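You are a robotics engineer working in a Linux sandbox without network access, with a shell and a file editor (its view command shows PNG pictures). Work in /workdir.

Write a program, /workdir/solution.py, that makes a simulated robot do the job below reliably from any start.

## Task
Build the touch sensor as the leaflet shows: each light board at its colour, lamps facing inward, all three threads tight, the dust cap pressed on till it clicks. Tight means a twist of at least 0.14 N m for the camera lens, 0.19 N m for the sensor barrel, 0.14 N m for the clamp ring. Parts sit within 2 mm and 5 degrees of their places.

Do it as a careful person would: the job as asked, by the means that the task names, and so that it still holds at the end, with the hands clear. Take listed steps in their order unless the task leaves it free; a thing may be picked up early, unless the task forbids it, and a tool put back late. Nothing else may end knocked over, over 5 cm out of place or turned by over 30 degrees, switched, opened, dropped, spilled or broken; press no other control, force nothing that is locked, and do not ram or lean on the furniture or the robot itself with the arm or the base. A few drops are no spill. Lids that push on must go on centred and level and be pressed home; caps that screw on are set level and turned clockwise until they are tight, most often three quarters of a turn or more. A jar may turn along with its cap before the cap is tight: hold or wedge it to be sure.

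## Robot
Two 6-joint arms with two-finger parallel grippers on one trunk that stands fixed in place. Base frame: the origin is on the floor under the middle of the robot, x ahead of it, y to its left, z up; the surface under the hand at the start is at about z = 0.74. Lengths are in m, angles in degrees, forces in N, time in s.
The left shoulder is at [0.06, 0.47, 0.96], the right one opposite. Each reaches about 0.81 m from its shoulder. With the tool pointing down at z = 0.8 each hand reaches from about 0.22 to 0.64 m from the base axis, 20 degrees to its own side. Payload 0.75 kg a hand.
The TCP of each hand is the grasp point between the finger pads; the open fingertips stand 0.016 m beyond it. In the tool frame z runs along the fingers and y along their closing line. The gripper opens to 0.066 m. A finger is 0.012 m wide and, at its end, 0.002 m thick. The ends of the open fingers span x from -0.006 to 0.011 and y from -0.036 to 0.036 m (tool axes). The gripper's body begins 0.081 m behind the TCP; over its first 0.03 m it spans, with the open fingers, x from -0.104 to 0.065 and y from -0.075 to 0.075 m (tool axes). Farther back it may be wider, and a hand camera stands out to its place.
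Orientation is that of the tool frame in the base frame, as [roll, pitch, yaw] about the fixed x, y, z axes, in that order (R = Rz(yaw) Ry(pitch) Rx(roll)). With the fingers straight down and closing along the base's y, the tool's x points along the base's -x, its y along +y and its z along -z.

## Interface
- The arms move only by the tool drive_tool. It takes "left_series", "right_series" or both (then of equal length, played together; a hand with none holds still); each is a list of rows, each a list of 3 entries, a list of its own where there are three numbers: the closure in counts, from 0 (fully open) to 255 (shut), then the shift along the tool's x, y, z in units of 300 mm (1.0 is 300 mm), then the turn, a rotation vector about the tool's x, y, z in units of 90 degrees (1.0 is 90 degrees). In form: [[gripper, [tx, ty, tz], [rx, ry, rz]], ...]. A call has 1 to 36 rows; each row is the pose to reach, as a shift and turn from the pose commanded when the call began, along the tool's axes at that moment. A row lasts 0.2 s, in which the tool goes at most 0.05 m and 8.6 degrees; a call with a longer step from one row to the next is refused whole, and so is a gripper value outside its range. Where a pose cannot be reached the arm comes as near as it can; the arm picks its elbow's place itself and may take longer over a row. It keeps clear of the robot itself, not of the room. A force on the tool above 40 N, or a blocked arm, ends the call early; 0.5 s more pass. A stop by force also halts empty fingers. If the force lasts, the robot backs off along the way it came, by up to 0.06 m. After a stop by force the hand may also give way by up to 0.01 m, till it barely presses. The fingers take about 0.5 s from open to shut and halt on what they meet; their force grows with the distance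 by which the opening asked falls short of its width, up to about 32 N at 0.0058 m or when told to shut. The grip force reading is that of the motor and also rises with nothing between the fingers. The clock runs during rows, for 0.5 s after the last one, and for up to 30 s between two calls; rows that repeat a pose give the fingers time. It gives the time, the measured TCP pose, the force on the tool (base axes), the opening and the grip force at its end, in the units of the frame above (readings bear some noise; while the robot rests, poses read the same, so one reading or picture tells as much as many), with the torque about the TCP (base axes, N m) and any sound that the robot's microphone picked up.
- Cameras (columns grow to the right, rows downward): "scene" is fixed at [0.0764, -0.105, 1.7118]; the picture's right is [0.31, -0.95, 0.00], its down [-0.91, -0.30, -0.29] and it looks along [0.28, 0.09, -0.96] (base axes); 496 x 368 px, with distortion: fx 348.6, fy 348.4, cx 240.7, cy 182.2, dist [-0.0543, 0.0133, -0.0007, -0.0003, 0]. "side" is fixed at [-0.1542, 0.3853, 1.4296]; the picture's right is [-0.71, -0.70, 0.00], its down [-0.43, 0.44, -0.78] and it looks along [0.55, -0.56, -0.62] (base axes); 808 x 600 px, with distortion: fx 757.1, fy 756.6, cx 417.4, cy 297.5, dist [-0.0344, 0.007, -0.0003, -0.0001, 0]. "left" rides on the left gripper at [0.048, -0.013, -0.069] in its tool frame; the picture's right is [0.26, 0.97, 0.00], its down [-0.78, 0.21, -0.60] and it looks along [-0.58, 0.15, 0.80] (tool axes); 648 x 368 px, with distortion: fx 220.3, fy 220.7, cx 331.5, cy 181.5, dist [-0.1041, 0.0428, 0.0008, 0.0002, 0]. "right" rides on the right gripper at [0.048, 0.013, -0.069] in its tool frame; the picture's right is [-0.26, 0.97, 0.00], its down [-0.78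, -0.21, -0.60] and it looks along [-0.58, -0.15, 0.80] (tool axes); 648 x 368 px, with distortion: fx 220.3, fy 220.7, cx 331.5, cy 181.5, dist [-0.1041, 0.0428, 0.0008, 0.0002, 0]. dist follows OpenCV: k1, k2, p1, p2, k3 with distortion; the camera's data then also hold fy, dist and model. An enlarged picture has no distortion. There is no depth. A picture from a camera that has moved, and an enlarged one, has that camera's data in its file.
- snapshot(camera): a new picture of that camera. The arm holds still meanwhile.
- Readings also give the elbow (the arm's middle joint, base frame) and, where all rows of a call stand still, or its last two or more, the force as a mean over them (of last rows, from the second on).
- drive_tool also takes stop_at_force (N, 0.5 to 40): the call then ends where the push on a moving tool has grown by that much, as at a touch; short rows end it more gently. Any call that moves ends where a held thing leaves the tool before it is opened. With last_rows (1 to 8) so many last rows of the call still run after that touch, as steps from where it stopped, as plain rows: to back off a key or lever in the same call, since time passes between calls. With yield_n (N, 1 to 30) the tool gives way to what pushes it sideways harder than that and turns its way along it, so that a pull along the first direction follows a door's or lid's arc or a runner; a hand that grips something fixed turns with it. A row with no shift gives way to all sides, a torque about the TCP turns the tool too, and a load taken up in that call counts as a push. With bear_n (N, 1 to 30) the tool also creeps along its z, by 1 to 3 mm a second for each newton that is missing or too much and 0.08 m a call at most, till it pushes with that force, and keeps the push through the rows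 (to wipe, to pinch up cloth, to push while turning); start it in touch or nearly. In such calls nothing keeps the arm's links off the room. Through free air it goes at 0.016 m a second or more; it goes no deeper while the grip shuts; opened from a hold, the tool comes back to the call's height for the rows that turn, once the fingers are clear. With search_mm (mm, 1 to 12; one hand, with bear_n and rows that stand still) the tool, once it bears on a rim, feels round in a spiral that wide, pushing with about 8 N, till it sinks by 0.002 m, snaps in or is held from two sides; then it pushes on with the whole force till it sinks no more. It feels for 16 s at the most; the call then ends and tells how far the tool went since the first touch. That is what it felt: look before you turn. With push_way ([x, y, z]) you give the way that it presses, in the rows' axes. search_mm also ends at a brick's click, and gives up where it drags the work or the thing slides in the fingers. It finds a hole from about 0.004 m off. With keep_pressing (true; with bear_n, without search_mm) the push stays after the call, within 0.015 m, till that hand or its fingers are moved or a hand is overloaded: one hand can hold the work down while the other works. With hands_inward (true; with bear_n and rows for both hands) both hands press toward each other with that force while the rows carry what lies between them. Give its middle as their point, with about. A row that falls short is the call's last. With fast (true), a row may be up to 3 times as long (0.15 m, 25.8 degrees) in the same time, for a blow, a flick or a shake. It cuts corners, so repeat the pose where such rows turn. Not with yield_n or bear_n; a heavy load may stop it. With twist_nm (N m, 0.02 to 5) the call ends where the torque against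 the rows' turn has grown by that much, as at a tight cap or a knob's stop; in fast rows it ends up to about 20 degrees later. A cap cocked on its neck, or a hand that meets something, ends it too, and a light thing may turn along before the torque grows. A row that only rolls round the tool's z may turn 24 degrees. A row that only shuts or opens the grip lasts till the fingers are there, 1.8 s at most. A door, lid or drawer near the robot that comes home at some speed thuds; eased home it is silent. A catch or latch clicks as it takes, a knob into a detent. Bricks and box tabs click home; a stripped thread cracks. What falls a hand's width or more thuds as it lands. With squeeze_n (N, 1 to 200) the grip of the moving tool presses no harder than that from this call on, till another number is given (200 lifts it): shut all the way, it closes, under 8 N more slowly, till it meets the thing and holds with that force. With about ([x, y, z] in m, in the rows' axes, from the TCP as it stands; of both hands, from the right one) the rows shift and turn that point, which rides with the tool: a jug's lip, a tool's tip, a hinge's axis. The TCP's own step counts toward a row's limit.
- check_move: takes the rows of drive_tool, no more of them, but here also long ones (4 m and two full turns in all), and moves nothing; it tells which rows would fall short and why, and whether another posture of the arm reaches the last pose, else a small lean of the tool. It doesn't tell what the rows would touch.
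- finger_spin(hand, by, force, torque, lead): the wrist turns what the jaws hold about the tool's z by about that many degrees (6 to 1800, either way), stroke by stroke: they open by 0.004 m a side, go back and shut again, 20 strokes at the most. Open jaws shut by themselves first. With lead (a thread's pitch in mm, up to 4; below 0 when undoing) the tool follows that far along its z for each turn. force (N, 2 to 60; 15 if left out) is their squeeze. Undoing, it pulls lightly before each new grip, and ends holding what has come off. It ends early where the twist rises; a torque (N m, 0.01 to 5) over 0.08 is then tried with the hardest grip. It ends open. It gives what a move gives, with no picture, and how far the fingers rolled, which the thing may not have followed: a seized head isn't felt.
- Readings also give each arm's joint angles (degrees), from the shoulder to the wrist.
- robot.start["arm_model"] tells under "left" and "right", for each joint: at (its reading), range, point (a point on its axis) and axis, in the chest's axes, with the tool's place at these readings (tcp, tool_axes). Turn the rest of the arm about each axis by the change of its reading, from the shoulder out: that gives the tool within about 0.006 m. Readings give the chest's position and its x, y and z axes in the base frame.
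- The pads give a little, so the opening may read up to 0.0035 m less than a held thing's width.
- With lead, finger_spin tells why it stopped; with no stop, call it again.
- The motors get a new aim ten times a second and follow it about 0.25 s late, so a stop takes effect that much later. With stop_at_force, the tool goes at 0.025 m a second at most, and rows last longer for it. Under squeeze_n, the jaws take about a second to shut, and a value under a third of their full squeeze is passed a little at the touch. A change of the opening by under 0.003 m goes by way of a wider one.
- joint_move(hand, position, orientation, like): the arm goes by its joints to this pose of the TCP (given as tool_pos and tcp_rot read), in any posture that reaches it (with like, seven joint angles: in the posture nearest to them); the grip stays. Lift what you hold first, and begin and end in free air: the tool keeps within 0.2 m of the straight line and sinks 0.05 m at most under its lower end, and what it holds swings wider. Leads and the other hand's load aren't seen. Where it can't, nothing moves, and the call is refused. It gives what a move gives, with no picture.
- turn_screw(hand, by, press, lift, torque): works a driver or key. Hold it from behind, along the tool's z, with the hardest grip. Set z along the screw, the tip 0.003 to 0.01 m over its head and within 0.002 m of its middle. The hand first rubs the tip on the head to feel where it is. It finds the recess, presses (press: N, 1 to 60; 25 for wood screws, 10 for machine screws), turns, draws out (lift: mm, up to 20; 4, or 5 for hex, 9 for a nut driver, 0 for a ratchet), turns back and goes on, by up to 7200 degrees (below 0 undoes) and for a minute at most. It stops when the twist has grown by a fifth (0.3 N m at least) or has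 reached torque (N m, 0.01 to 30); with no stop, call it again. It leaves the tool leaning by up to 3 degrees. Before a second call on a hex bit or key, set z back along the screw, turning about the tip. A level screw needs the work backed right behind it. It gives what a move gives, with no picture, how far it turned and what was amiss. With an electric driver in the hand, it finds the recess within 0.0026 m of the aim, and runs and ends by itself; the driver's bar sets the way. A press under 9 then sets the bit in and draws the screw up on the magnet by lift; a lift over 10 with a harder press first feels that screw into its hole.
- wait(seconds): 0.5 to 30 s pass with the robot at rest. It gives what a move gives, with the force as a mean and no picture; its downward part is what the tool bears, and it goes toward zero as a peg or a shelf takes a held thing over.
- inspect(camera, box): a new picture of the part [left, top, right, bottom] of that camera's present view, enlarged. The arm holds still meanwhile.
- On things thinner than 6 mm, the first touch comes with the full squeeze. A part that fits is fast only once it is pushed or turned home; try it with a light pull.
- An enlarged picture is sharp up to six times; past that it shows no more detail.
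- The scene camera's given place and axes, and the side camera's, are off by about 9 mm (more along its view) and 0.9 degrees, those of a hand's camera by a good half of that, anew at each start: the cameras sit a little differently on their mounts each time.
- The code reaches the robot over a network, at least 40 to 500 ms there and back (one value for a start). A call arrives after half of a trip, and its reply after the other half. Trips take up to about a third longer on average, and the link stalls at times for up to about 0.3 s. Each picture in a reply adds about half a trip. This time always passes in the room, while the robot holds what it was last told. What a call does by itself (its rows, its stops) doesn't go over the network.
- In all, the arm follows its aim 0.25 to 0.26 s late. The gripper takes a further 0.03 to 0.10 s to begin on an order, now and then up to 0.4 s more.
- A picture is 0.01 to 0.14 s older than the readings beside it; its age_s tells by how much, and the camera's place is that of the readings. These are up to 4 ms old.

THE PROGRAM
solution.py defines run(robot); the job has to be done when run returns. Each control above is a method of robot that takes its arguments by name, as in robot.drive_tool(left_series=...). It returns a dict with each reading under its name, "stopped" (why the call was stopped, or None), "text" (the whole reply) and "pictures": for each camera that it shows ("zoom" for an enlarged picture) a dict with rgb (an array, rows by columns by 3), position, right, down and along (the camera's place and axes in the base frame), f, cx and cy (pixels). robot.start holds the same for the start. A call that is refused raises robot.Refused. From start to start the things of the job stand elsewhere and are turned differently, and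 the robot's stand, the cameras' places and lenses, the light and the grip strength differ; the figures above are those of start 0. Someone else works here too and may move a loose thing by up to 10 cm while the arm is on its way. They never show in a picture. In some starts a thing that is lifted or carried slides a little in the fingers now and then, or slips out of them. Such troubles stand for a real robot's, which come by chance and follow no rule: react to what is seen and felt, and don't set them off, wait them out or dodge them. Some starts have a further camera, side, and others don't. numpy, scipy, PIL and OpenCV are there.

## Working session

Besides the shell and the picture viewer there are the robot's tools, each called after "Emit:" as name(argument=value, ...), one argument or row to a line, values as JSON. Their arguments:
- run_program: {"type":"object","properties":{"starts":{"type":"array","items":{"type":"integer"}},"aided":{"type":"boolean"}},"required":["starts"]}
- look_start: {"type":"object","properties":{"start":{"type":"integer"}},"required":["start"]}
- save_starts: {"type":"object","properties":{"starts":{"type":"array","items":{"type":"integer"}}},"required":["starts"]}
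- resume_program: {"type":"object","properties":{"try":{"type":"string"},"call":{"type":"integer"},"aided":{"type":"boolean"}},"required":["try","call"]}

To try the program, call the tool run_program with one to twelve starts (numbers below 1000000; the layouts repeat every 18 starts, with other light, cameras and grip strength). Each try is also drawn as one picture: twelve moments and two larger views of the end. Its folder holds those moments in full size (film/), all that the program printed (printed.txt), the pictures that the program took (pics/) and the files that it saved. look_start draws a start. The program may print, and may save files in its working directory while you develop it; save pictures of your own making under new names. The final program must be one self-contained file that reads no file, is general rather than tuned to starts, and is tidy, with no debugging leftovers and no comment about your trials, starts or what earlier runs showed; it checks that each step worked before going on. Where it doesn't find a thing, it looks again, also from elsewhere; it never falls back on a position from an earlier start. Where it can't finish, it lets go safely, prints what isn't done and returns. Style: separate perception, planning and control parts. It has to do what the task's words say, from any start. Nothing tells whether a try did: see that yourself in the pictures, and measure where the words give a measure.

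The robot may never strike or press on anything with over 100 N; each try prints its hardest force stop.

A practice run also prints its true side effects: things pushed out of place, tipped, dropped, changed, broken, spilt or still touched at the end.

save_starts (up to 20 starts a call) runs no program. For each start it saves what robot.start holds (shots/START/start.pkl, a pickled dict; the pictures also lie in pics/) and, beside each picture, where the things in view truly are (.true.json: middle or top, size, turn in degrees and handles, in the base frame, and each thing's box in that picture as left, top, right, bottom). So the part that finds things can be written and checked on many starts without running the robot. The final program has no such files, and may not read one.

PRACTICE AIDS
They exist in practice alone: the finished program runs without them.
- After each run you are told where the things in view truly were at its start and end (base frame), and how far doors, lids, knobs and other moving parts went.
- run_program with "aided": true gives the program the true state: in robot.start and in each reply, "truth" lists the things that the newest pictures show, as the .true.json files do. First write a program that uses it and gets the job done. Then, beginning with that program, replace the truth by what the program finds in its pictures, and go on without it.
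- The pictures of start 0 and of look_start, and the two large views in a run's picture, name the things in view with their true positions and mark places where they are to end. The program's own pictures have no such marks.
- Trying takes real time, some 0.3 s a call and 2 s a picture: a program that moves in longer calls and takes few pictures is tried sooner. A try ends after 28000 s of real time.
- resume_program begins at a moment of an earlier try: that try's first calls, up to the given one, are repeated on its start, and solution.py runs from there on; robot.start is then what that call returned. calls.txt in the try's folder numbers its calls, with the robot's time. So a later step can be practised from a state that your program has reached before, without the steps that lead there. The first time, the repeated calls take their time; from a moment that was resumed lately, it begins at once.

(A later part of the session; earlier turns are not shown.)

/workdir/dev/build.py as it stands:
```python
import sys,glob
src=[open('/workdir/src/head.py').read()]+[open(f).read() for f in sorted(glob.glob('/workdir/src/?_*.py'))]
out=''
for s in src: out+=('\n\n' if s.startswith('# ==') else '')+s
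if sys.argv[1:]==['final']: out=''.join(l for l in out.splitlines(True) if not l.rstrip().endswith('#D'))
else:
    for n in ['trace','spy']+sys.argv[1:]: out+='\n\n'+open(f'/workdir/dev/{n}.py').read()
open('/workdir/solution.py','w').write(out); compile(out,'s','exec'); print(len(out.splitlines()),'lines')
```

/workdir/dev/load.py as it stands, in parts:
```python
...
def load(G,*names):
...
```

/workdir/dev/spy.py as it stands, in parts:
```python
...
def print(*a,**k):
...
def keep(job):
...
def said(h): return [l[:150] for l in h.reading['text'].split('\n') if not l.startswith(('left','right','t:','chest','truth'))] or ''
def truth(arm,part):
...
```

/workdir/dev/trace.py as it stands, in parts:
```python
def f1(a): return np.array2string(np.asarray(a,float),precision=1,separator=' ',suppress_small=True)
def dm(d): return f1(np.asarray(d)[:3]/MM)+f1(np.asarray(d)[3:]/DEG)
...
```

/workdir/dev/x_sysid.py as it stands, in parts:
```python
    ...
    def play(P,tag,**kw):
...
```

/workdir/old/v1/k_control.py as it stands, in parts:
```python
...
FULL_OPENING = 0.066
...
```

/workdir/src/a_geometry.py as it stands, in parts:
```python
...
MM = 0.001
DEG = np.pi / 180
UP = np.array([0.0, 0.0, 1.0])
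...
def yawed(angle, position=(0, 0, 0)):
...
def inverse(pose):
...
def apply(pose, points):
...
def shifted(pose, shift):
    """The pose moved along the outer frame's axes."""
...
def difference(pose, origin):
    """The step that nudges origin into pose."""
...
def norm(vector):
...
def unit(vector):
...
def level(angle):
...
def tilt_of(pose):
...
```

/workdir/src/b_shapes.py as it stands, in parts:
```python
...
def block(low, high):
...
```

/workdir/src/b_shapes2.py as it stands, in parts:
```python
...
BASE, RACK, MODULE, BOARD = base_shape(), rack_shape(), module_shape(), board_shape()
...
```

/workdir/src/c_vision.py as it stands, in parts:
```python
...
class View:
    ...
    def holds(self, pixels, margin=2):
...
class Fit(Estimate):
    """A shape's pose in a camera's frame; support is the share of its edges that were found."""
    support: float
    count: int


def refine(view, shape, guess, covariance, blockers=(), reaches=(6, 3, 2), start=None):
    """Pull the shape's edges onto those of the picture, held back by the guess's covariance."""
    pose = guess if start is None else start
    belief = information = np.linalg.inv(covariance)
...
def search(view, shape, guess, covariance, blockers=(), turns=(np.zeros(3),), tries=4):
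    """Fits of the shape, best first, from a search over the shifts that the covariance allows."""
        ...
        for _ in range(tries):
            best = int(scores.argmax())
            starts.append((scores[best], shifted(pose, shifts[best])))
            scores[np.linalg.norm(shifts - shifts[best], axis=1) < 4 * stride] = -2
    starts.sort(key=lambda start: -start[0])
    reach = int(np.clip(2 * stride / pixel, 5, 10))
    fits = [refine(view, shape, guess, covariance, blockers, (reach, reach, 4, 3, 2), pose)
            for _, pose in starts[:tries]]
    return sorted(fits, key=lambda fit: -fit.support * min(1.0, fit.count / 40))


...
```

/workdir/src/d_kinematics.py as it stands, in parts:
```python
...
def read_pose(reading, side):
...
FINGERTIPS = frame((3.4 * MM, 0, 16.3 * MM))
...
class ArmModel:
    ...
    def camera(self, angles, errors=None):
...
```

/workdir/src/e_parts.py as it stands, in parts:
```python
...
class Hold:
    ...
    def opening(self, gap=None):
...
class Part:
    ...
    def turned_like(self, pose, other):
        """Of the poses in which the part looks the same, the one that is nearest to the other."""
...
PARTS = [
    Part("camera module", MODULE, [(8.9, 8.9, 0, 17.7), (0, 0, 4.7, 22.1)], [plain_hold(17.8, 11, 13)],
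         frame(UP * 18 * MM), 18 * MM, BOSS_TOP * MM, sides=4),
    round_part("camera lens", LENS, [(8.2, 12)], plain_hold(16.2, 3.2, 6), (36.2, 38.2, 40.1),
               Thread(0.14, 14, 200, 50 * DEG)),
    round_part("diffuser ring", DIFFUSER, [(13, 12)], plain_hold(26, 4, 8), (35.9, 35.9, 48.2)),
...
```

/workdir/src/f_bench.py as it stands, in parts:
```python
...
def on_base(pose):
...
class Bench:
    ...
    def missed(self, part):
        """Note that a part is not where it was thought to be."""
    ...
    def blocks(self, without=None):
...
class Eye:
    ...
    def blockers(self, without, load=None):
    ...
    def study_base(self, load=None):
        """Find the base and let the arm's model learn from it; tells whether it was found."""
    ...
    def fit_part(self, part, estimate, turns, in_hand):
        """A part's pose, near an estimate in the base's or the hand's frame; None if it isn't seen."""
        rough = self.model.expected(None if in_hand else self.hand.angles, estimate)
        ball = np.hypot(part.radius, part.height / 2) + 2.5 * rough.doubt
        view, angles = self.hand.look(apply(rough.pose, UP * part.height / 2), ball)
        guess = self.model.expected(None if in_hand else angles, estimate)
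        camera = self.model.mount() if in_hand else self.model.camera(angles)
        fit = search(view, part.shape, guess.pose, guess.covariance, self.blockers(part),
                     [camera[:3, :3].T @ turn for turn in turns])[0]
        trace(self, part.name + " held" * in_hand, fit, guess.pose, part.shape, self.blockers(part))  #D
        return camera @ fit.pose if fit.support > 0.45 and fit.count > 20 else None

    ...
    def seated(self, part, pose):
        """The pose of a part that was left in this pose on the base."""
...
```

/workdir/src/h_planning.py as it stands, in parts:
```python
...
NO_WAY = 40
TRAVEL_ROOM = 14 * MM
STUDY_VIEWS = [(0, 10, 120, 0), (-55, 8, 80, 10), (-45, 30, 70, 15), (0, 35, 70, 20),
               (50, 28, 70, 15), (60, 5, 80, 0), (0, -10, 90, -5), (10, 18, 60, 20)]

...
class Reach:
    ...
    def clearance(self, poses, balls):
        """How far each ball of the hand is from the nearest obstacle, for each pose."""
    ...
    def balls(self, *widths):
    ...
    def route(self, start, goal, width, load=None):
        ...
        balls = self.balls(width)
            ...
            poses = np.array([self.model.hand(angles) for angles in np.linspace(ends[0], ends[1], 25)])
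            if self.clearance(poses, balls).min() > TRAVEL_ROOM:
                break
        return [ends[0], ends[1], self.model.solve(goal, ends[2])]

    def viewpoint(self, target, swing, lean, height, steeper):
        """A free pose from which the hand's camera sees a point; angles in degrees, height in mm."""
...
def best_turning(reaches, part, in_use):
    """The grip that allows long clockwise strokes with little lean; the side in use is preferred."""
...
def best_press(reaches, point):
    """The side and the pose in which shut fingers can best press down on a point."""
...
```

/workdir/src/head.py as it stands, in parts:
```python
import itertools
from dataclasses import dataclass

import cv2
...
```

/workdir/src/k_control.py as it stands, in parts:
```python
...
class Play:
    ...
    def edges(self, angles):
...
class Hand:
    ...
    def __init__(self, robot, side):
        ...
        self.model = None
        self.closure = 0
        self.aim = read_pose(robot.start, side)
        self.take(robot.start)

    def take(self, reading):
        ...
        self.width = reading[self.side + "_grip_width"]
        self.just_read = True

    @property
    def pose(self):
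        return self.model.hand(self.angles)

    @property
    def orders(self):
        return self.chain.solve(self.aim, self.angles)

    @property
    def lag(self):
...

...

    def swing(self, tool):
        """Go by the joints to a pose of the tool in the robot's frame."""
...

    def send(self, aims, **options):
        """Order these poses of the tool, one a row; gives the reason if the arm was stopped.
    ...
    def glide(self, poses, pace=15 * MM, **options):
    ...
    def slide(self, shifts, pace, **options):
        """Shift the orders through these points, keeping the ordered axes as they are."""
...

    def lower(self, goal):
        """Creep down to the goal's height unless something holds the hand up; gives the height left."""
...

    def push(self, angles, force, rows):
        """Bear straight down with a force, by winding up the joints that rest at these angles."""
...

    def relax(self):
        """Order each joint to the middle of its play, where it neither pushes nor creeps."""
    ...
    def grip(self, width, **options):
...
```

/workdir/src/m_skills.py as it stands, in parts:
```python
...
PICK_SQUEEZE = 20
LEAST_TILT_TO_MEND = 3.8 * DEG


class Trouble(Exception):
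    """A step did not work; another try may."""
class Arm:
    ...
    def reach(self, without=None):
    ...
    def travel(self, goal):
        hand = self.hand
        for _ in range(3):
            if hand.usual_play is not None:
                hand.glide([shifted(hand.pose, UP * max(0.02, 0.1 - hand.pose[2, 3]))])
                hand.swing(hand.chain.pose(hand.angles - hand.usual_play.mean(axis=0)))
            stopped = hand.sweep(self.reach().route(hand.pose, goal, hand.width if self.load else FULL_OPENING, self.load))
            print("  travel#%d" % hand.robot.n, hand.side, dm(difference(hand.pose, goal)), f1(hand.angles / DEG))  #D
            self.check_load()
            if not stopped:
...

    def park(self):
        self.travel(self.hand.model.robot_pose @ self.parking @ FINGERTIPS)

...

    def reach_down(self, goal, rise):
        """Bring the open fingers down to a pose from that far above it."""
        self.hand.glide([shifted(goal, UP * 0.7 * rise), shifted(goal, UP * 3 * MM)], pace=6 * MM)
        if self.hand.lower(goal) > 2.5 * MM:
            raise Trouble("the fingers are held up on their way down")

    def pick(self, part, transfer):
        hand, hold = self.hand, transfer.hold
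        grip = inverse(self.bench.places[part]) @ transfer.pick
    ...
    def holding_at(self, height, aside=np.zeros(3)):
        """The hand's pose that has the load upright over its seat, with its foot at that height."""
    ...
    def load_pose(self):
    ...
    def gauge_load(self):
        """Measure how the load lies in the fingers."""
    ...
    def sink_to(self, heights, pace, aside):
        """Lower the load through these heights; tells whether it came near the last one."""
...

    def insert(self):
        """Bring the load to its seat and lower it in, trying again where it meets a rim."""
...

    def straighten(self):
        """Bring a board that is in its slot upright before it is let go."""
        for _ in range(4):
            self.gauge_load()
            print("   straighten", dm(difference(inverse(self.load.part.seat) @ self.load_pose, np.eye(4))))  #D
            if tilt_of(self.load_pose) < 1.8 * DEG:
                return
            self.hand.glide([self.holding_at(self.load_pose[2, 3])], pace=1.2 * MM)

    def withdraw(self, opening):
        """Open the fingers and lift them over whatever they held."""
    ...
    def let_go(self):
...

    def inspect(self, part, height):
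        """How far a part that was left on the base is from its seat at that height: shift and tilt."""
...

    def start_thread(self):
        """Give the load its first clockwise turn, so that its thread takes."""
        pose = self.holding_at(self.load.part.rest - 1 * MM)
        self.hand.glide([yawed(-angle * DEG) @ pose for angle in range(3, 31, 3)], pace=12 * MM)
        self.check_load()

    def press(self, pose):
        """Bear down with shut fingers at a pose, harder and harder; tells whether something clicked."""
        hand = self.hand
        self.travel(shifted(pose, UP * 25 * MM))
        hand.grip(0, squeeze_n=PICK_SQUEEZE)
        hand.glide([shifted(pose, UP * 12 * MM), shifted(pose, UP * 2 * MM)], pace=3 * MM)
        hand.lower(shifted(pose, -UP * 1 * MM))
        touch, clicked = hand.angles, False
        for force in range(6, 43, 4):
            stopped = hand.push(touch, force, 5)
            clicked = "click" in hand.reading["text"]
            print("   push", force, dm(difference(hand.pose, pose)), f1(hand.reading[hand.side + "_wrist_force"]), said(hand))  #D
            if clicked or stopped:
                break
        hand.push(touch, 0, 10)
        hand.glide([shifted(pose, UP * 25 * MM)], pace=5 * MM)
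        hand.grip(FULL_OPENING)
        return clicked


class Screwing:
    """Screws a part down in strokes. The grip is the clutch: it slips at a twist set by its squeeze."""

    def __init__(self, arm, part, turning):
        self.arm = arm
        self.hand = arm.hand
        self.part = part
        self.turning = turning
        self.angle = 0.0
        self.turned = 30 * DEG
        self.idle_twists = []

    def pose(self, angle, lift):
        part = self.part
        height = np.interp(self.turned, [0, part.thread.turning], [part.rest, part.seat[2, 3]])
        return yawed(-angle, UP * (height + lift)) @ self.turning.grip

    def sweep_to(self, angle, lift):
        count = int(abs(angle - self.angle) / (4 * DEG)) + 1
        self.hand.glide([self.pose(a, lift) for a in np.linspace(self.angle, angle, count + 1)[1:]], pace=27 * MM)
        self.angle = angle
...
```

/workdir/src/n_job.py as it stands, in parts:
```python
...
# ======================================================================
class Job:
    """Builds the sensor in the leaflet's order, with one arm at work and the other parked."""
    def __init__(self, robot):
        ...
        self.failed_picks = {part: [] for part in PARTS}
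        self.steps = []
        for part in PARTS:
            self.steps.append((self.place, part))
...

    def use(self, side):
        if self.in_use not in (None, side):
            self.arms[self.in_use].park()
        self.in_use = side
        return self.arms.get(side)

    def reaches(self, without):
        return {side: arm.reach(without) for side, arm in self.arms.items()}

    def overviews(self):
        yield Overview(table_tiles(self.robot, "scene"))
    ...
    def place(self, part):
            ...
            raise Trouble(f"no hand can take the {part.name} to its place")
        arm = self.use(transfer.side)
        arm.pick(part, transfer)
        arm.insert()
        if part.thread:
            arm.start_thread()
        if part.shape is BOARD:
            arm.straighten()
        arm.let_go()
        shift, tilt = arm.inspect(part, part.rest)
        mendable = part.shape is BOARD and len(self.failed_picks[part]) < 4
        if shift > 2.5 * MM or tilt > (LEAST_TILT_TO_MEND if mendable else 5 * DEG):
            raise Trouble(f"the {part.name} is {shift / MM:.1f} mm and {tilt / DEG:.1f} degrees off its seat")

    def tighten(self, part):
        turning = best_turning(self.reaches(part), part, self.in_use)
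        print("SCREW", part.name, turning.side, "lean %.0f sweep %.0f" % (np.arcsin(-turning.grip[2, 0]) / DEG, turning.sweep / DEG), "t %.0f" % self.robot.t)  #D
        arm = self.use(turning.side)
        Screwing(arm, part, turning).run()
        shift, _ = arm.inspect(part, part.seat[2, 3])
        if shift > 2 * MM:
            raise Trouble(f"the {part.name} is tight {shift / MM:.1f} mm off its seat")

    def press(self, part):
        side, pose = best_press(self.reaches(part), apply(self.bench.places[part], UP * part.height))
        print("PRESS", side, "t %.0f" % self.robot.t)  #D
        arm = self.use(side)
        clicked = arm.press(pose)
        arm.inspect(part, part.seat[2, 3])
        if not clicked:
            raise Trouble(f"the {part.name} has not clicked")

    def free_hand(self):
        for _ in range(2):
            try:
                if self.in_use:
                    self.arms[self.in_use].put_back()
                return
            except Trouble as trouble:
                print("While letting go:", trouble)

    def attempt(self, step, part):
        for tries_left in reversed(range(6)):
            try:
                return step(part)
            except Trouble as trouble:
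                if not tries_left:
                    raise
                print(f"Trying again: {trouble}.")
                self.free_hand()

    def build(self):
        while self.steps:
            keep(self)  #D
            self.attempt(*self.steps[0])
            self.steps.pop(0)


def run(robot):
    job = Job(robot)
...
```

```bash
cd /workdir; python3 - <<'E'
import re
def sub(f,a,b,c=1):
    s=open(f).read(); assert s.count(a)>=1,(f,a); open(f,'w').write(s.replace(a,b,c))
def between(f,a,b,new):
    s=open(f).read(); i=s.index(a); j=s.index(b,i) if b else len(s); open(f,'w').write(s[:i]+new+s[j:])
k='src/k_control.py'
sub(k,'''        self.closure = 0
        self.aim''','''        self.closure = 0
        self.heard_snap = False
        self.aim''')
sub(k,'''        self.just_read = True
''','''        self.just_read = True
        self.heard_snap |= bool(re.search("heard:.*(snap|click)", reading.get("text", "")))
''')
sub('src/head.py','import itertools\n','import itertools\nimport re\n')
between(k,'    @property\n    def twist','    def swing','''    @property
    def twist(self):
        """The clockwise twist that the hand puts on the base's axis, with the joints' friction in it."""
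        tool = self.pose @ inverse(FINGERTIPS)
        turn = tool[:3, :3] @ read_pose(self.reading, self.side)[:3, :3].T
        force, torque = (turn @ self.reading[self.side + key] for key in ("_wrist_force", "_ft_torque"))
        return float((torque + np.cross(tool[:3, 3], force))[2])

''')
between(k,'    def lower','    def push','''    def line_up(self, goal):
        """Correct the hand sideways till it is plumb with the goal."""
        for _ in range(4):
            miss = difference(goal, self.pose)[:3]
            if norm(miss[:2]) < 0.7 * MM:
                return
            self.glide([shifted(goal, -UP * min(miss[2] + 0.4 * MM, 1.5 * MM))], pace=1.2 * MM)

    def lower(self, goal):
        """Creep down to the goal's height unless something holds the hand up; gives the height left."""
        shoulder_slack = (self.lag - self.play.edges(self.angles)[0])[1]
        if shoulder_slack > 0.5 * DEG and self.pose[2, 3] > goal[2, 3] + 0.8 * MM:
            self.send([self.chain.pose(self.orders + np.eye(6)[1] * (shoulder_slack - 0.2 * DEG))] * 2)
        miss = difference(goal, self.pose)[:3]
        budget = 4 * MM - miss[2]
        while miss[2] < -0.8 * MM and budget > 0:
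            step = min(-miss[2] - 0.2 * MM, budget + 1 * MM)
            self.slide([np.r_[0.6 * miss[:2], -step]], 1.5 * MM)
            budget -= max(step, 1.5 * MM)
            miss = difference(goal, self.pose)[:3]
        return -miss[2]

''')
b='src/f_bench.py'
sub(b,'''        fit = search(view, part.shape, guess.pose, guess.covariance, self.blockers(part),
                     [camera[:3, :3].T @ turn for turn in turns])[0]
''','''        blockers, turns = self.blockers(part), [camera[:3, :3].T @ turn for turn in turns]
        wide = search(view, part.shape, guess.pose, guess.covariance, blockers, turns)[0]
        near = search(view, part.shape, guess.pose, guess.covariance / 9, blockers, tries=2)[0]
        fit = near if near.merit > wide.merit - 0.02 else wide
''')
v='src/c_vision.py'
sub(v,'''    support: float
    count: int
''','''    support: float
    count: int

    @property
    def merit(self):
        return self.support * min(1.0, self.count / 40)
''')
sub(v,'key=lambda fit: -fit.support * min(1.0, fit.count / 40))','key=lambda fit: -fit.merit)')
h='src/h_planning.py'
sub(h,'''            if self.clearance(poses, balls).min() > TRAVEL_ROOM:
                break
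        return [''','''            lowest = min(apply(pose, balls[:, :3])[:, 2].min() for pose in poses)
            if lowest > OVER_LOOSE_PARTS and self.clearance(poses, balls).min() > TRAVEL_ROOM:
                break
        return [''')
sub(h,'TRAVEL_ROOM = 14 * MM\n','TRAVEL_ROOM = 14 * MM\nOVER_LOOSE_PARTS = max(part.height for part in PARTS) + 5 * MM\n')
m='src/m_skills.py'
sub(m,'''    def park(self):''','''    def wake(self):
        """Order the parked arm anew, since a stop of the other arm resets its orders too."""
        self.hand.swing(self.parking)

    def park(self):''')
between(m,'    def reach_down','    def pick','''    def reach_down(self, goal, rise):
        """Bring the open fingers down to a pose from that far above it."""
        self.hand.glide([shifted(goal, UP * 0.7 * rise), shifted(goal, UP * 4 * MM)], pace=6 * MM)
        self.hand.line_up(shifted(goal, UP * 4 * MM))
        if self.hand.lower(goal) > 2 * MM:
            raise Trouble("the fingers are held up on their way down")

''')
between(m,'    def insert','    def straighten','''    def enter(self, depth, aside):
        """Feed the load through its mouth and down to that depth; tells whether it got there."""
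        hand, mouth = self.hand, self.load.part.mouth
        hand.line_up(self.holding_at(mouth + 4 * MM, aside))
        inside = max(mouth - 3.5 * MM, depth)
        print("   lined up#%d" % hand.robot.n, dm(difference(hand.pose, self.holding_at(mouth, aside))))  #D
        if hand.lower(self.holding_at(inside, aside)) > (mouth - inside) / 2:
            return False
        print("   inside#%d" % hand.robot.n, dm(difference(hand.pose, self.holding_at(inside))))  #D
        if self.load_pose[2, 3] > depth + 3 * MM:
            self.sink_to([depth + 1.5 * MM], 1.2 * MM, aside)
        if inside > depth and hand.lower(self.holding_at(depth)) > 2 * MM:
            return False
        self.gauge_load()
        print("   entered#%d" % hand.robot.n, dm(difference(hand.pose, self.holding_at(depth))))  #D
        return self.load_pose[2, 3] < depth + 3 * MM

    def insert(self):
        """Bring the load to its seat and lower it in, trying again where it meets a rim."""
        hand, part = self.hand, self.load.part
        outward = unit(part.seat[:3, 3] * [1, 1, 0])
        top = max(block.pose[2, 3] + block.top for block in self.bench.blocks() if on_base(block.pose))
        self.travel(self.holding_at(top + 20 * MM, outward * 2 * MM))
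        hand.glide([self.holding_at(top + 10 * MM, outward * 2 * MM)], pace=5 * MM)
        self.eye.study_base(self.load)
        for attempt in range(10):
            if not self.gauge_load() and not self.gauge_load():
                raise Trouble(f"the {part.name} is not seen in the fingers")
            aside = level(2.4 * attempt) * 0.7 * MM * (attempt > 1)
            past_others = (self.load_pose[2, 3] < top or top < part.mouth + 8 * MM
                           or self.sink_to([top + 4 * MM, top - 5 * MM], 3 * MM, aside + outward * 1.5 * MM))
            if (past_others and self.sink_to([part.mouth + 8 * MM, part.mouth + 4.5 * MM], 3 * MM, aside)
                    and self.enter(part.rest + self.load.transfer.drop, aside)):
                return
            hand.glide([self.holding_at(max(self.load_pose[2, 3], part.mouth) + 10 * MM)], pace=3 * MM)
        raise Trouble(f"the {part.name} does not go into its place")

''')
sub(m,'''        for _ in range(4):
            self.gauge_load()
            print("   straighten", dm(difference(inverse(self.load.part.seat) @ self.load_pose, np.eye(4))))  #D
            if tilt_of(self.load_pose) < 1.8 * DEG:
                return
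            self.hand.glide([self.holding_at(self.load_pose[2, 3])], pace=1.2 * MM)
''','''        for _ in range(3):
            print("   straighten", dm(difference(inverse(self.load.part.seat) @ self.load_pose, np.eye(4))))  #D
            if tilt_of(self.load_pose) < 2.2 * DEG:
                return
            self.hand.glide([self.holding_at(self.load_pose[2, 3])], pace=1.2 * MM)
            self.gauge_load()
''')
between(m,'    def inspect','    def start_thread','''    def finds_seated(self, part, height, most_shift, most_tilt):
        """Tells whether a part stands on its seat at that height; where it seems not to, two views must agree."""
        goal = part.turned_like(shifted(part.seat, UP * (height - part.seat[2, 3])), self.bench.places[part])
        middle, verdicts = UP * part.height / 2, []
        for swing in (None, -40, 40, 0):
            if swing is not None:
                self.travel(self.reach().viewpoint(goal[:3, 3], swing, 25, (height + part.height) / MM + 25, 10))
            self.eye.study_base()
            pose = self.eye.seated(part, goal)
            if pose is not None:
                self.bench.places[part] = pose
                print("  INSPECT", part.name, dm(difference(inverse(goal) @ pose, np.eye(4))), truth(self, part))  #D
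                shift = norm(apply(pose, middle) - apply(goal, middle))
                verdicts.append(shift < most_shift and tilt_of(pose) < most_tilt)
                if verdicts == [True] or verdicts.count(verdicts[-1]) == 2:
                    break
        if not verdicts:
            self.bench.missed(part)
        return verdicts[-1:] == [True]

''')
between(m,'    def press',None,'''    def press(self, pose):
        """Bear down with shut fingers at a pose, harder and harder, till something snaps."""
        hand = self.hand
        self.travel(shifted(pose, UP * 25 * MM))
        hand.grip(0, squeeze_n=PICK_SQUEEZE)
        self.reach_down(pose, 25 * MM)
        hand.lower(shifted(pose, -UP * 2 * MM))
        touch = hand.angles
        for force in range(3, 20, 2):
            if hand.heard_snap or hand.push(touch, force, 5):
                break
            print("   push", force, dm(difference(hand.pose, pose)), f1(hand.reading[hand.side + "_wrist_force"]), said(hand))  #D
        hand.push(touch, 0, 10)
        hand.glide([shifted(pose, UP * 25 * MM)], pace=5 * MM)
        hand.grip(FULL_OPENING)


class Screwing:
    """Screws a part down in strokes. The grip is the clutch: it slips at a twist set by its squeeze.

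    All strokes end in the same posture, so the free ones tell how much of the read twist is friction.
    """

    def __init__(self, arm, part, turning):
        self.arm = arm
        self.hand = arm.hand
        self.part = part
        self.turning = turning
        self.angle = 0.0
        self.turned = FIRST_TURN
        self.free_twists = []

    @property
    def height(self):
        return np.interp(self.turned, [0, self.part.thread.turning], [self.part.rest, self.part.seat[2, 3]])

    def pose(self, angle, lift):
        return yawed(-angle, UP * (self.height + lift)) @ self.turning.grip

    def sweep_to(self, angle, lift):
        count = int(abs(angle - self.angle) / (4 * DEG)) + 1
        self.hand.glide([self.pose(a, lift) for a in np.linspace(self.angle, angle, count + 1)[1:]], pace=27 * MM)
        self.angle = angle

    def check_grip(self):
        width = self.part.holds[0].width
        if abs(self.hand.width - width) > 3 * MM + 0.06 * width:
            raise Trouble(f"the fingers have lost the {self.part.name}")

    def stroke(self, by, squeeze):
        """Go back open, grip, turn on by that much and open again; gives the twist at the stroke's end."""
        hand, start = self.hand, self.turning.sweep - by
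        if start != self.angle:
            self.sweep_to(start, 2.5 * MM)
        if norm(difference(self.pose(start, 0), hand.pose)[:2]) > 1.5 * MM:
            hand.line_up(self.pose(start, 2.5 * MM))
        if hand.lower(self.pose(start, 0)) > 1.5 * MM:
            raise Trouble(f"the fingers do not get down beside the {self.part.name}")
        print("   regrip", dm(difference(self.hand.pose, self.pose(start, 0))))  #D
        hand.grip(0, squeeze_n=squeeze)
        self.check_grip()
        self.turned += by
        self.sweep_to(self.turning.sweep, -1 * MM)
        self.check_grip()
        twist = hand.twist
        print("   stroke#%d %.0f twist %.2f w %.1f f %.1f" % (self.hand.robot.n, self.turned / DEG, self.hand.twist, self.hand.width / MM, hand.reading[hand.side + "_gripper_force"]), dm(difference(self.hand.pose, self.pose(self.angle, 0))), said(self.hand))  #D
        hand.relax()
        hand.grip(self.part.holds[0].opening())
        return twist

    def run_down(self, until):
        """Turn the part with a light squeeze till it has been turned that far."""
        thread = self.part.thread
        while self.turned < until:
            free = thread.turning - 60 * DEG - self.turned
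            by = np.clip(free if free > 20 * DEG else until - self.turned + DEG, 20 * DEG, self.turning.sweep)
            twist = self.stroke(by, thread.running_squeeze)
            if free > 20 * DEG:
                self.free_twists.append(twist)

    def tighten(self):
        """Let the fingers slip at the final squeeze; tells whether the twist was enough."""
        thread, twists = self.part.thread, []
        for _ in range(5):
            twist = self.stroke(min(thread.final_stroke, self.turning.sweep), thread.final_squeeze)
            twists.append(twist - np.median(self.free_twists))
            if len(twists) > 1 and not 0.3 < np.mean(twists[-2:]) / thread.torque < 1.25:
                break
        print("   TWISTS", np.round(twists, 2))  #D
        return max(np.mean(twists[-2:]), np.mean(twists[1:])) > thread.torque

    def run(self):
        thread, hold = self.part.thread, self.part.holds[0]
        rise = self.part.height - self.turning.grip[2, 3] + 18 * MM
        self.angle = 0.0
        self.arm.travel(self.pose(0, rise))
        self.arm.eye.study_base()
        self.hand.grip(hold.opening())
        self.arm.reach_down(self.pose(0, 0), rise)
        for until in (thread.turning + 40 * DEG, thread.turning + 600 * DEG):
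            self.run_down(until)
            if self.tighten():
                self.arm.withdraw(hold.opening())
                return
        raise Trouble(f"the {self.part.name} does not get tight")
''')
sub(m,'for angle in range(3, 31, 3)], pace=12 * MM)','for angle in np.linspace(0, FIRST_TURN, 11)[1:]], pace=12 * MM)')
sub(m,'[yawed(-angle * DEG) @ pose for','[yawed(-angle) @ pose for')
sub(m,'LEAST_TILT_TO_MEND = 3.8 * DEG\n','FIRST_TURN = 30 * DEG\n')
n='src/n_job.py'
sub(n,'class Job:','MOST_TROUBLES = 8\nLEAST_TILT_TO_MEND = 3.8 * DEG\n\n\nclass Job:')
sub(n,'''        self.steps = []
''','''        self.screwings = {}
        self.steps = []
''')
between(n,'    def use','    def reaches','''    def use(self, side):
        if side != self.in_use:
            if self.in_use:
                self.arms[self.in_use].park()
            if side:
                self.arms[side].wake()
        self.in_use = side
        return self.arms.get(side)

''')
between(n,'        arm = self.use(transfer.side)','    def free_hand','''        arm = self.use(transfer.side)
        arm.pick(part, transfer)
        self.screwings.pop(part, None)
        for each in self.arms.values():
            each.hand.heard_snap = False
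        arm.insert()
        if part.thread:
            arm.start_thread()
        if part.shape is BOARD:
            arm.straighten()
        arm.let_go()
        mendable = part.shape is BOARD and len(self.failed_picks[part]) < 4
        if not arm.finds_seated(part, part.rest, 2.2 * MM, LEAST_TILT_TO_MEND if mendable else 5 * DEG):
            raise Trouble(f"the {part.name} is not on its seat")

    def still_seated(self, part, height):
        return (self.in_use and part in self.bench.places
                and self.arms[self.in_use].finds_seated(part, height, 3.5 * MM, 5 * DEG))

    def tighten(self, part):
        if part not in self.bench.places or (part in self.screwings
                                             and not self.still_seated(part, self.screwings[part].height)):
            self.place(part)
        if part not in self.screwings:
            turning = best_turning(self.reaches(part), part, self.in_use)
            self.screwings[part] = Screwing(self.arms[turning.side], part, turning)
            print("SCREW", part.name, turning.side, "lean %.0f sweep %.0f" % (np.arcsin(-turning.grip[2, 0]) / DEG, turning.sweep / DEG), "t %.0f" % self.robot.t)  #D
        arm = self.use(self.screwings[part].turning.side)
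        self.screwings[part].run()
        if not arm.finds_seated(part, part.seat[2, 3], 1.8 * MM, 4 * DEG):
            raise Trouble(f"the {part.name} is not down on its seat")

    def press(self, part):
        if part not in self.bench.places:
            self.place(part)
        if not self.heard_snap:
            side, pose = best_press(self.reaches(part), apply(self.bench.places[part], UP * part.height))
            print("PRESS", side, "t %.0f" % self.robot.t)  #D
            self.use(side).press(pose)
        if not self.still_seated(part, part.seat[2, 3]):
            self.place(part)
        if not self.heard_snap:
            raise Trouble(f"the {part.name} has not clicked")

    @property
    def heard_snap(self):
        return any(arm.hand.heard_snap for arm in self.arms.values())

''')
between(n,'    def attempt','def run','''    def attempt(self, step, part):
        for tries_left in reversed(range(MOST_TROUBLES)):
            try:
                return step(part)
            except Trouble as trouble:
                if not tries_left:
                    raise
                print(f"Trying again: {trouble}.")
                self.free_hand()

    def build(self):
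        while self.steps:
            keep(self)  #D
            self.attempt(*self.steps[0])
            self.steps.pop(0)


''')
E
grep -n "real" runs/031_start*/printed.txt; python3 dev/build.py
```

```text
runs/031_start3/printed.txt:8:real 852 s, cpu 25 s, sim 726 s, 314 calls
runs/031_start8/printed.txt:15:real 3080 s, cpu 66 s, sim 2510 s, 1192 calls
runs/031_start9/printed.txt:9:real 1604 s, cpu 58 s, sim 1384 s, 611 calls
2154 lines
```

Emit:
run_program(
  starts=[0,1,2,3,4,6,8,14],
  aided=true,
)

```text
start 0: the program ran to its end; ended at 1980 s after 1036 calls; force stops 0; side effects: none; picture: runs/033_start0/film.png
truly, at the start (base frame, m): camera module middle [0.388, 0.206, 0.751], turned 84.0 degrees; diffuser ring middle [0.431, -0.028, 0.746], turned 125.0 degrees; red light board middle [0.392, 0.052, 0.76], turned -90.0 degrees; green light board middle [0.392, 0.148, 0.76], turned -90.0 degrees; blue light board middle [0.392, 0.1, 0.76], turned -90.0 degrees; clear window middle [0.569, -0.029, 0.746], turned 2.0 degrees; gel dome middle [0.313, -0.251, 0.749], turned 27.0 degrees; camera lens middle [0.381, -0.262, 0.746], turned -161.0 degrees; sensor barrel middle [0.461, 0.134, 0.761], turned 140.0 degrees; clamp ring middle [0.415, -0.098, 0.749], turned -83.0 degrees; dust cap middle [0.462, -0.182, 0.749], turned 97.0 degrees; tennis ball middle [0.573, 0.205, 0.777], turned -90.0 degrees; orange lead middle [0.396, 0.35, 0.743]; orange plug middle [0.494, 0.308, 0.746], turned -90.0 degrees; sensor leaflet middle [0.76, -0.06, 0.873], turned -81.0 degrees; white cloth tray middle [0.558, -0.475, 0.757], turned -90.0 degrees
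truly, at the end (base frame, m): camera module middle [0.498, -0.05, 0.769], turned 87.0 degrees; diffuser ring middle [0.498, -0.049, 0.782], turned 163.0 degrees; red light board middle [0.515, -0.05, 0.772], turned -90.0 degrees; green light board middle [0.489, -0.035, 0.772], turned 30.0 degrees; blue light board middle [0.489, -0.065, 0.773], turned 151.0 degrees; clear window middle [0.497, -0.05, 0.798], turned 73.0 degrees; gel dome middle [0.498, -0.05, 0.814], turned -116.0 degrees; camera lens middle [0.498, -0.05, 0.782], turned 72.0 degrees; sensor barrel middle [0.498, -0.05, 0.777], turned 67.0 degrees; clamp ring middle [0.498, -0.05, 0.801], turned 27.0 degrees; dust cap middle [0.498, -0.05, 0.819], turned -17.0 degrees; green lead middle [0.396, 0.493, 0.743]; white plug middle [0.494, 0.595, 0.746], turned -90.0 degrees; green plug middle [0.495, 0.535, 0.747], turned -90.0 degrees; green plug middle [0.495, 0.451, 0.747], turned -90.0 degrees; orange lead middle [0.396, 0.35, 0.743]
Trying again: the camera lens does not get tight.
Trying again: the camera lens does not get tight.
Trying again: the camera lens does not get tight.
Trying again: the blue light board is not on its seat.
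The touch sensor is built.
real 2540 s, cpu 61 s, sim 1980 s, 1036 calls

start 1: the program ran to its end; ended at 1999 s after 1017 calls; force stops 1, the hardest at 64 N; side effects: none; picture: runs/033_start1/film.png
truly, at the start (base frame, m): camera module middle [0.559, -0.191, 0.751], turned 113.0 degrees; diffuser ring middle [0.38, 0.116, 0.746], turned -96.0 degrees; red light board middle [0.342, 0.002, 0.76], turned -90.0 degrees; green light board middle [0.342, 0.098, 0.76], turned -90.0 degrees; blue light board middle [0.342, 0.05, 0.76], turned -90.0 degrees; clear window middle [0.365, -0.06, 0.746], turned 83.0 degrees; gel dome middle [0.499, -0.298, 0.749], turned -117.0 degrees; camera lens middle [0.342, -0.34, 0.746], turned 59.0 degrees; sensor barrel middle [0.458, -0.012, 0.761], turned 161.0 degrees; clamp ring middle [0.367, -0.19, 0.749], turned -82.0 degrees; dust cap middle [0.519, -0.117, 0.749], turned 176.0 degrees; tennis ball middle [0.523, 0.155, 0.777], turned -90.0 degrees; orange plug middle [0.444, 0.258, 0.746], turned -90.0 degrees; orange lead middle [0.346, 0.3, 0.743]; sensor leaflet middle [0.707, -0.078, 0.873], turned -87.0 degrees; white cloth tray middle [0.508, -0.525, 0.757], turned -90.0 degrees
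truly, at the end (base frame, m): camera module middle [0.449, -0.1, 0.769], turned -180.0 degrees; diffuser ring middle [0.449, -0.101, 0.782], turned 7.0 degrees; red light board middle [0.465, -0.1, 0.772], turned -90.0 degrees; green light board middle [0.439, -0.085, 0.773], turned 29.0 degrees; blue light board middle [0.44, -0.115, 0.773], turned 150.0 degrees; clear window middle [0.448, -0.1, 0.798], turned -33.0 degrees; gel dome middle [0.448, -0.1, 0.814], turned 145.0 degrees; camera lens middle [0.449, -0.1, 0.782], turned -58.0 degrees; sensor barrel middle [0.448, -0.1, 0.777], turned 118.0 degrees; clamp ring middle [0.448, -0.1, 0.801], turned 131.0 degrees; dust cap middle [0.448, -0.1, 0.819], turned -107.0 degrees; white plug middle [0.443, 0.545, 0.746], turned -90.0 degrees; green lead middle [0.346, 0.443, 0.743]; green plug middle [0.445, 0.485, 0.747], turned -90.0 degrees; white cloth tray middle [0.508, -0.525, 0.757], turned -90.0 degrees; green plug middle [0.445, 0.401, 0.747], turned -90.0 degrees
Trying again: the clamp ring does not get tight.
Trying again: the clamp ring does not get tight.
Trying again: the clamp ring does not get tight.
Trying again: the clamp ring does not get tight.
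The touch sensor is built.
real 2480 s, cpu 69 s, sim 1999 s, 1017 calls

start 2: the program ran to its end; ended at 1511 s after 832 calls; force stops 0; side effects: none; picture: runs/033_start2/film.png
truly, at the start (base frame, m): camera module middle [0.535, 0.13, 0.751], turned 159.0 degrees; diffuser ring middle [0.509, 0.004, 0.746], turned -34.0 degrees; red light board middle [0.342, 0.102, 0.76], turned -90.0 degrees; green light board middle [0.342, 0.198, 0.76], turned -90.0 degrees; blue light board middle [0.342, 0.15, 0.76], turned -90.0 degrees; clear window middle [0.469, 0.089, 0.746], turned 138.0 degrees; gel dome middle [0.35, -0.166, 0.749], turned -79.0 degrees; camera lens middle [0.357, -0.246, 0.746], turned 56.0 degrees; sensor barrel middle [0.415, 0.283, 0.761], turned 161.0 degrees; clamp ring middle [0.343, -0.08, 0.749], turned 136.0 degrees; dust cap middle [0.441, -0.187, 0.749], turned 31.0 degrees; tennis ball middle [0.523, 0.255, 0.777], turned -90.0 degrees; orange plug middle [0.444, 0.358, 0.746], turned -90.0 degrees; orange lead middle [0.346, 0.4, 0.743]; orange plug middle [0.444, 0.442, 0.746], turned -90.0 degrees
truly, at the end (base frame, m): camera module middle [0.448, 0.0, 0.769], turned 90.0 degrees; diffuser ring middle [0.449, 0.0, 0.782], turned -37.0 degrees; red light board middle [0.465, 0.0, 0.772], turned -90.0 degrees; green light board middle [0.439, 0.016, 0.773], turned 30.0 degrees; blue light board middle [0.44, -0.015, 0.772], turned 150.0 degrees; clear window middle [0.448, 0.001, 0.798], turned -163.0 degrees; gel dome middle [0.448, 0.0, 0.814], turned 63.0 degrees; camera lens middle [0.448, 0.0, 0.782], turned -143.0 degrees; sensor barrel middle [0.448, 0.0, 0.777], turned -2.0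 degrees; clamp ring middle [0.448, 0.0, 0.801], turned -100.0 degrees; dust cap middle [0.448, 0.0, 0.819], turned 169.0 degrees; green lead middle [0.346, 0.543, 0.743]; green plug middle [0.445, 0.585, 0.747], turned -90.0 degrees; white plug middle [0.444, 0.645, 0.746], turned -90.0 degrees; green plug middle [0.445, 0.501, 0.747], turned -90.0 degrees; orange lead middle [0.346, 0.4, 0.743]
Trying again: the clear window is not on its seat.
Trying again: the clear window is not seen in the fingers.
Trying again: the fingers did not close on the clear window.
Trying again: the clear window is not seen in the fingers.
Trying again: the fingers did not close on the clear window.
The touch sensor is built.
real 2044 s, cpu 66 s, sim 1510 s, 832 calls

start 3: the program ran to its end; ended at 1652 s after 827 calls; force stops 0; side effects: none; picture: runs/033_start3/film.png
truly, at the start (base frame, m): camera module middle [0.312, 0.018, 0.751], turned -84.0 degrees; diffuser ring middle [0.509, -0.05, 0.746], turned -82.0 degrees; red light board middle [0.342, 0.102, 0.76], turned -90.0 degrees; green light board middle [0.342, 0.198, 0.76], turned -90.0 degrees; blue light board middle [0.342, 0.15, 0.76], turned -90.0 degrees; clear window middle [0.437, -0.136, 0.746], turned -98.0 degrees; gel dome middle [0.522, -0.202, 0.749], turned -61.0 degrees; camera lens middle [0.283, -0.085, 0.746], turned 77.0 degrees; sensor barrel middle [0.456, 0.158, 0.761], turned 99.0 degrees; clamp ring middle [0.304, -0.229, 0.749], turned 3.0 degrees; dust cap middle [0.445, -0.211, 0.749], turned -176.0 degrees; tennis ball middle [0.523, 0.255, 0.777], turned -90.0 degrees; orange plug middle [0.444, 0.358, 0.746], turned -90.0 degrees; orange lead middle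 [0.346, 0.4, 0.743]; orange plug middle [0.444, 0.442, 0.746], turned -90.0 degrees; green plug middle [0.445, 0.501, 0.747], turned -90.0 degrees
truly, at the end (base frame, m): camera module middle [0.448, 0.0, 0.769], turned 177.0 degrees; diffuser ring middle [0.509, -0.05, 0.746], turned -82.0 degrees; red light board middle [0.342, 0.102, 0.76], turned -90.0 degrees; green light board middle [0.342, 0.198, 0.76], turned -90.0 degrees; blue light board middle [0.342, 0.15, 0.76], turned -90.0 degrees; clear window middle [0.437, -0.136, 0.746], turned -98.0 degrees; gel dome middle [0.522, -0.202, 0.749], turned -61.0 degrees; camera lens middle [0.448, 0.0, 0.782], turned 107.0 degrees; sensor barrel middle [0.456, 0.158, 0.761], turned 99.0 degrees; clamp ring middle [0.304, -0.229, 0.749], turned 3.0 degrees; dust cap middle [0.445, -0.211, 0.749], turned -176.0 degrees; green lead middle [0.346, 0.543, 0.743]; green plug middle [0.445, 0.585, 0.747], turned -90.0 degrees; white plug middle [0.444, 0.645, 0.746], turned -90.0 degrees; green plug middle [0.445, 0.501, 0.747], turned -90.0 degrees; orange lead middle [0.346, 0.4, 0.743]
Trying again: the camera lens does not get tight.
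Trying again: the camera lens does not get tight.
Trying again: the camera lens does not get tight.
Trying again: the camera lens does not get tight.
Trying again: the camera lens does not get tight.
Trying again: the camera lens does not get tight.
Trying again: the camera lens does not get tight.
Giving up: the camera lens does not get tight.
Not done: tighten the camera lens; place the diffuser ring; place the red light board; place the green light board; place the blue light board; place the sensor barrel; tighten the sensor barrel; place the clear window; place the gel dome; place the clamp ring; tighten the clamp ring; place the dust cap; press the dust cap
real 2101 s, cpu 25 s, sim 1651 s, 827 calls

start 4: the program ran to its end; ended at 2216 s after 1082 calls; force stops 2, the hardest at 44 N; side effects: none; picture: runs/033_start4/film.png
truly, at the start (base frame, m): camera module middle [0.615, 0.112, 0.751], turned 30.0 degrees; diffuser ring middle [0.522, 0.096, 0.746], turned -144.0 degrees; red light board middle [0.442, 0.102, 0.76], turned -90.0 degrees; green light board middle [0.442, 0.198, 0.76], turned -90.0 degrees; blue light board middle [0.442, 0.15, 0.76], turned -90.0 degrees; clear window middle [0.399, -0.222, 0.746], turned 9.0 degrees; gel dome middle [0.583, -0.205, 0.749], turned -76.0 degrees; camera lens middle [0.549, 0.206, 0.746], turned -63.0 degrees; sensor barrel middle [0.372, 0.163, 0.761], turned -130.0 degrees; clamp ring middle [0.523, -0.089, 0.749], turned -50.0 degrees; dust cap middle [0.474, -0.2, 0.749], turned -40.0 degrees; orange lead middle [0.446, 0.4, 0.743]; tennis ball middle [0.623, 0.255, 0.777], turned -90.0 degrees; orange plug middle [0.544, 0.358, 0.746], turned -90.0 degrees
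truly, at the end (base frame, m): camera module middle [0.548, 0.0, 0.769], turned 90.0 degrees; diffuser ring middle [0.549, 0.001, 0.782], turned -117.0 degrees; red light board middle [0.565, 0.0, 0.772], turned -91.0 degrees; green light board middle [0.539, 0.015, 0.772], turned 30.0 degrees; blue light board middle [0.54, -0.014, 0.772], turned 151.0 degrees; clear window middle [0.548, 0.0, 0.798], turned -133.0 degrees; gel dome middle [0.548, 0.0, 0.814], turned -2.0 degrees; camera lens middle [0.548, 0.0, 0.782], turned -135.0 degrees; sensor barrel middle [0.548, 0.0, 0.777], turned 9.0 degrees; clamp ring middle [0.548, 0.0, 0.801], turned 26.0 degrees; dust cap middle [0.548, 0.0, 0.819], turned -143.0 degrees; green lead middle [0.446, 0.543, 0.743]; green plug middle [0.545, 0.585, 0.747], turned -90.0 degrees; orange lead middle [0.446, 0.4, 0.743]; white plug middle [0.544, 0.645, 0.746], turned -90.0 degrees; green plug middle [0.545, 0.501, 0.747], turned -90.0 degrees
Trying again: the camera lens does not get tight.
Trying again: the camera lens does not get tight.
Trying again: the blue light board is not on its seat.
The touch sensor is built.
real 2825 s, cpu 53 s, sim 2216 s, 1082 calls

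start 6: the program ran to its end; ended at 1350 s after 743 calls; force stops 0; side effects: none; picture: runs/033_start6/film.png
truly, at the start (base frame, m): camera module middle [0.528, 0.352, 0.751], turned 167.0 degrees; diffuser ring middle [0.488, 0.285, 0.746], turned 74.0 degrees; red light board middle [0.442, 0.152, 0.76], turned -90.0 degrees; green light board middle [0.442, 0.248, 0.76], turned -90.0 degrees; blue light board middle [0.442, 0.2, 0.76], turned -90.0 degrees; clear window middle [0.396, -0.051, 0.746], turned 4.0 degrees; gel dome middle [0.488, -0.143, 0.749], turned -51.0 degrees; camera lens middle [0.398, 0.119, 0.746], turned 137.0 degrees; sensor barrel middle [0.537, 0.183, 0.761], turned -7.0 degrees; clamp ring middle [0.604, -0.033, 0.749], turned -21.0 degrees; dust cap middle [0.624, -0.13, 0.749], turned 126.0 degrees; orange lead middle [0.446, 0.45, 0.743]; tennis ball middle [0.623, 0.305, 0.777], turned -90.0 degrees; orange plug middle [0.544, 0.408, 0.746], turned -90.0 degrees
truly, at the end (base frame, m): camera module middle [0.548, 0.05, 0.769], turned -90.0 degrees; diffuser ring middle [0.549, 0.05, 0.782], turned -169.0 degrees; red light board middle [0.566, 0.05, 0.773], turned -90.0 degrees; green light board middle [0.54, 0.065, 0.772], turned 30.0 degrees; blue light board middle [0.54, 0.036, 0.772], turned 150.0 degrees; clear window middle [0.547, 0.05, 0.798], turned 27.0 degrees; gel dome middle [0.548, 0.05, 0.814], turned -115.0 degrees; camera lens middle [0.548, 0.05, 0.782], turned -97.0 degrees; sensor barrel middle [0.548, 0.05, 0.777], turned 53.0 degrees; clamp ring middle [0.548, 0.05, 0.801], turned -28.0 degrees; dust cap middle [0.548, 0.05, 0.819], turned -159.0 degrees; green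 lead middle [0.446, 0.593, 0.743]; orange lead middle [0.446, 0.45, 0.743]; green plug middle [0.545, 0.551, 0.747], turned -90.0 degrees; green plug middle [0.545, 0.635, 0.747], turned -90.0 degrees; orange plug middle [0.544, 0.492, 0.746], turned -90.0 degrees
The touch sensor is built.
real 1832 s, cpu 43 s, sim 1350 s, 743 calls

start 8: the program ran to its end; ended at 1514 s after 777 calls; force stops 0; side effects: none; picture: runs/033_start8/film.png
truly, at the start (base frame, m): camera module middle [0.35, -0.057, 0.751], turned 165.0 degrees; diffuser ring middle [0.586, -0.026, 0.746], turned 165.0 degrees; red light board middle [0.392, 0.102, 0.76], turned -90.0 degrees; green light board middle [0.392, 0.198, 0.76], turned -90.0 degrees; blue light board middle [0.392, 0.15, 0.76], turned -90.0 degrees; clear window middle [0.383, 0.044, 0.746], turned -87.0 degrees; gel dome middle [0.369, -0.238, 0.749], turned 180.0 degrees; camera lens middle [0.474, -0.229, 0.746], turned -177.0 degrees; sensor barrel middle [0.406, -0.152, 0.761], turned -76.0 degrees; clamp ring middle [0.55, 0.099, 0.749], turned -60.0 degrees; dust cap middle [0.521, -0.161, 0.749], turned 170.0 degrees; tennis ball middle [0.573, 0.255, 0.777], turned -90.0 degrees; orange plug middle [0.494, 0.358, 0.746], turned -90.0 degrees; orange lead middle [0.396, 0.4, 0.743]; orange plug middle [0.494, 0.442, 0.746], turned -90.0 degrees
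truly, at the end (base frame, m): camera module middle [0.498, 0.0, 0.769], turned 90.0 degrees; diffuser ring middle [0.498, -0.001, 0.782], turned 119.0 degrees; red light board middle [0.516, 0.0, 0.773], turned -90.0 degrees; green light board middle [0.489, 0.016, 0.773], turned 30.0 degrees; blue light board middle [0.489, -0.015, 0.773], turned 150.0 degrees; clear window middle [0.498, 0.001, 0.798], turned -63.0 degrees; gel dome middle [0.498, 0.0, 0.814], turned -16.0 degrees; camera lens middle [0.498, 0.0, 0.782], turned -27.0 degrees; sensor barrel middle [0.498, 0.0, 0.777], turned 64.0 degrees; clamp ring middle [0.498, 0.0, 0.801], turned -90.0 degrees; dust cap middle [0.498, 0.0, 0.821], turned -106.0 degrees; green lead middle [0.396, 0.543, 0.743]; green plug middle [0.495, 0.585, 0.747], turned -90.0 degrees; white plug middle [0.494, 0.645, 0.746], turned -90.0 degrees; green plug middle [0.495, 0.501, 0.747], turned -90.0 degrees; orange lead middle [0.396, 0.4, 0.743]
The touch sensor is built.
real 2014 s, cpu 50 s, sim 1514 s, 777 calls

start 14: the program ran to its end; ended at 1333 s after 649 calls; force stops 0; side effects: none; picture: runs/033_start14/film.png
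truly, at the start (base frame, m): camera module middle [0.355, -0.108, 0.751], turned -12.0 degrees; diffuser ring middle [0.55, 0.249, 0.746], turned 172.0 degrees; red light board middle [0.392, 0.202, 0.76], turned -90.0 degrees; green light board middle [0.392, 0.298, 0.76], turned -90.0 degrees; blue light board middle [0.392, 0.25, 0.76], turned -90.0 degrees; clear window middle [0.476, 0.283, 0.746], turned -157.0 degrees; gel dome middle [0.505, -0.14, 0.749], turned 92.0 degrees; camera lens middle [0.463, 0.211, 0.746], turned 133.0 degrees; sensor barrel middle [0.562, 0.177, 0.761], turned -6.0 degrees; clamp ring middle [0.523, -0.061, 0.749], turned -59.0 degrees; dust cap middle [0.568, 0.084, 0.749], turned -65.0 degrees; tennis ball middle [0.573, 0.355, 0.777], turned -90.0 degrees; orange plug middle [0.494, 0.458, 0.746], turned -90.0 degrees; orange lead middle [0.396, 0.5, 0.743]; orange plug middle [0.494, 0.542, 0.746], turned -90.0 degrees; sensor leaflet middle [0.743, 0.097, 0.873], turned -83.0 degrees
truly, at the end (base frame, m): camera module middle [0.498, 0.1, 0.769], turned 1.0 degrees; diffuser ring middle [0.498, 0.1, 0.782], turned 142.0 degrees; red light board middle [0.515, 0.1, 0.773], turned -90.0 degrees; green light board middle [0.49, 0.114, 0.772], turned 30.0 degrees; blue light board middle [0.489, 0.085, 0.772], turned 150.0 degrees; clear window middle [0.498, 0.101, 0.798], turned 49.0 degrees; gel dome middle [0.498, 0.1, 0.814], turned -168.0 degrees; camera lens middle [0.498, 0.1, 0.782], turned -7.0 degrees; sensor barrel middle [0.498, 0.1, 0.777], turned -19.0 degrees; clamp ring middle [0.498, 0.1, 0.801], turned 1.0 degrees; dust cap middle [0.498, 0.1, 0.819], turned -74.0 degrees; green lead middle [0.396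, 0.643, 0.743]; orange lead middle [0.396, 0.5, 0.743]; green plug middle [0.495, 0.601, 0.747], turned -90.0 degrees; orange plug middle [0.494, 0.542, 0.746], turned -90.0 degrees; green plug middle [0.495, 0.685, 0.747], turned -90.0 degrees
Trying again: the fingers are held up on their way down.
The touch sensor is built.
real 1786 s, cpu 54 s, sim 1333 s, 649 calls
```

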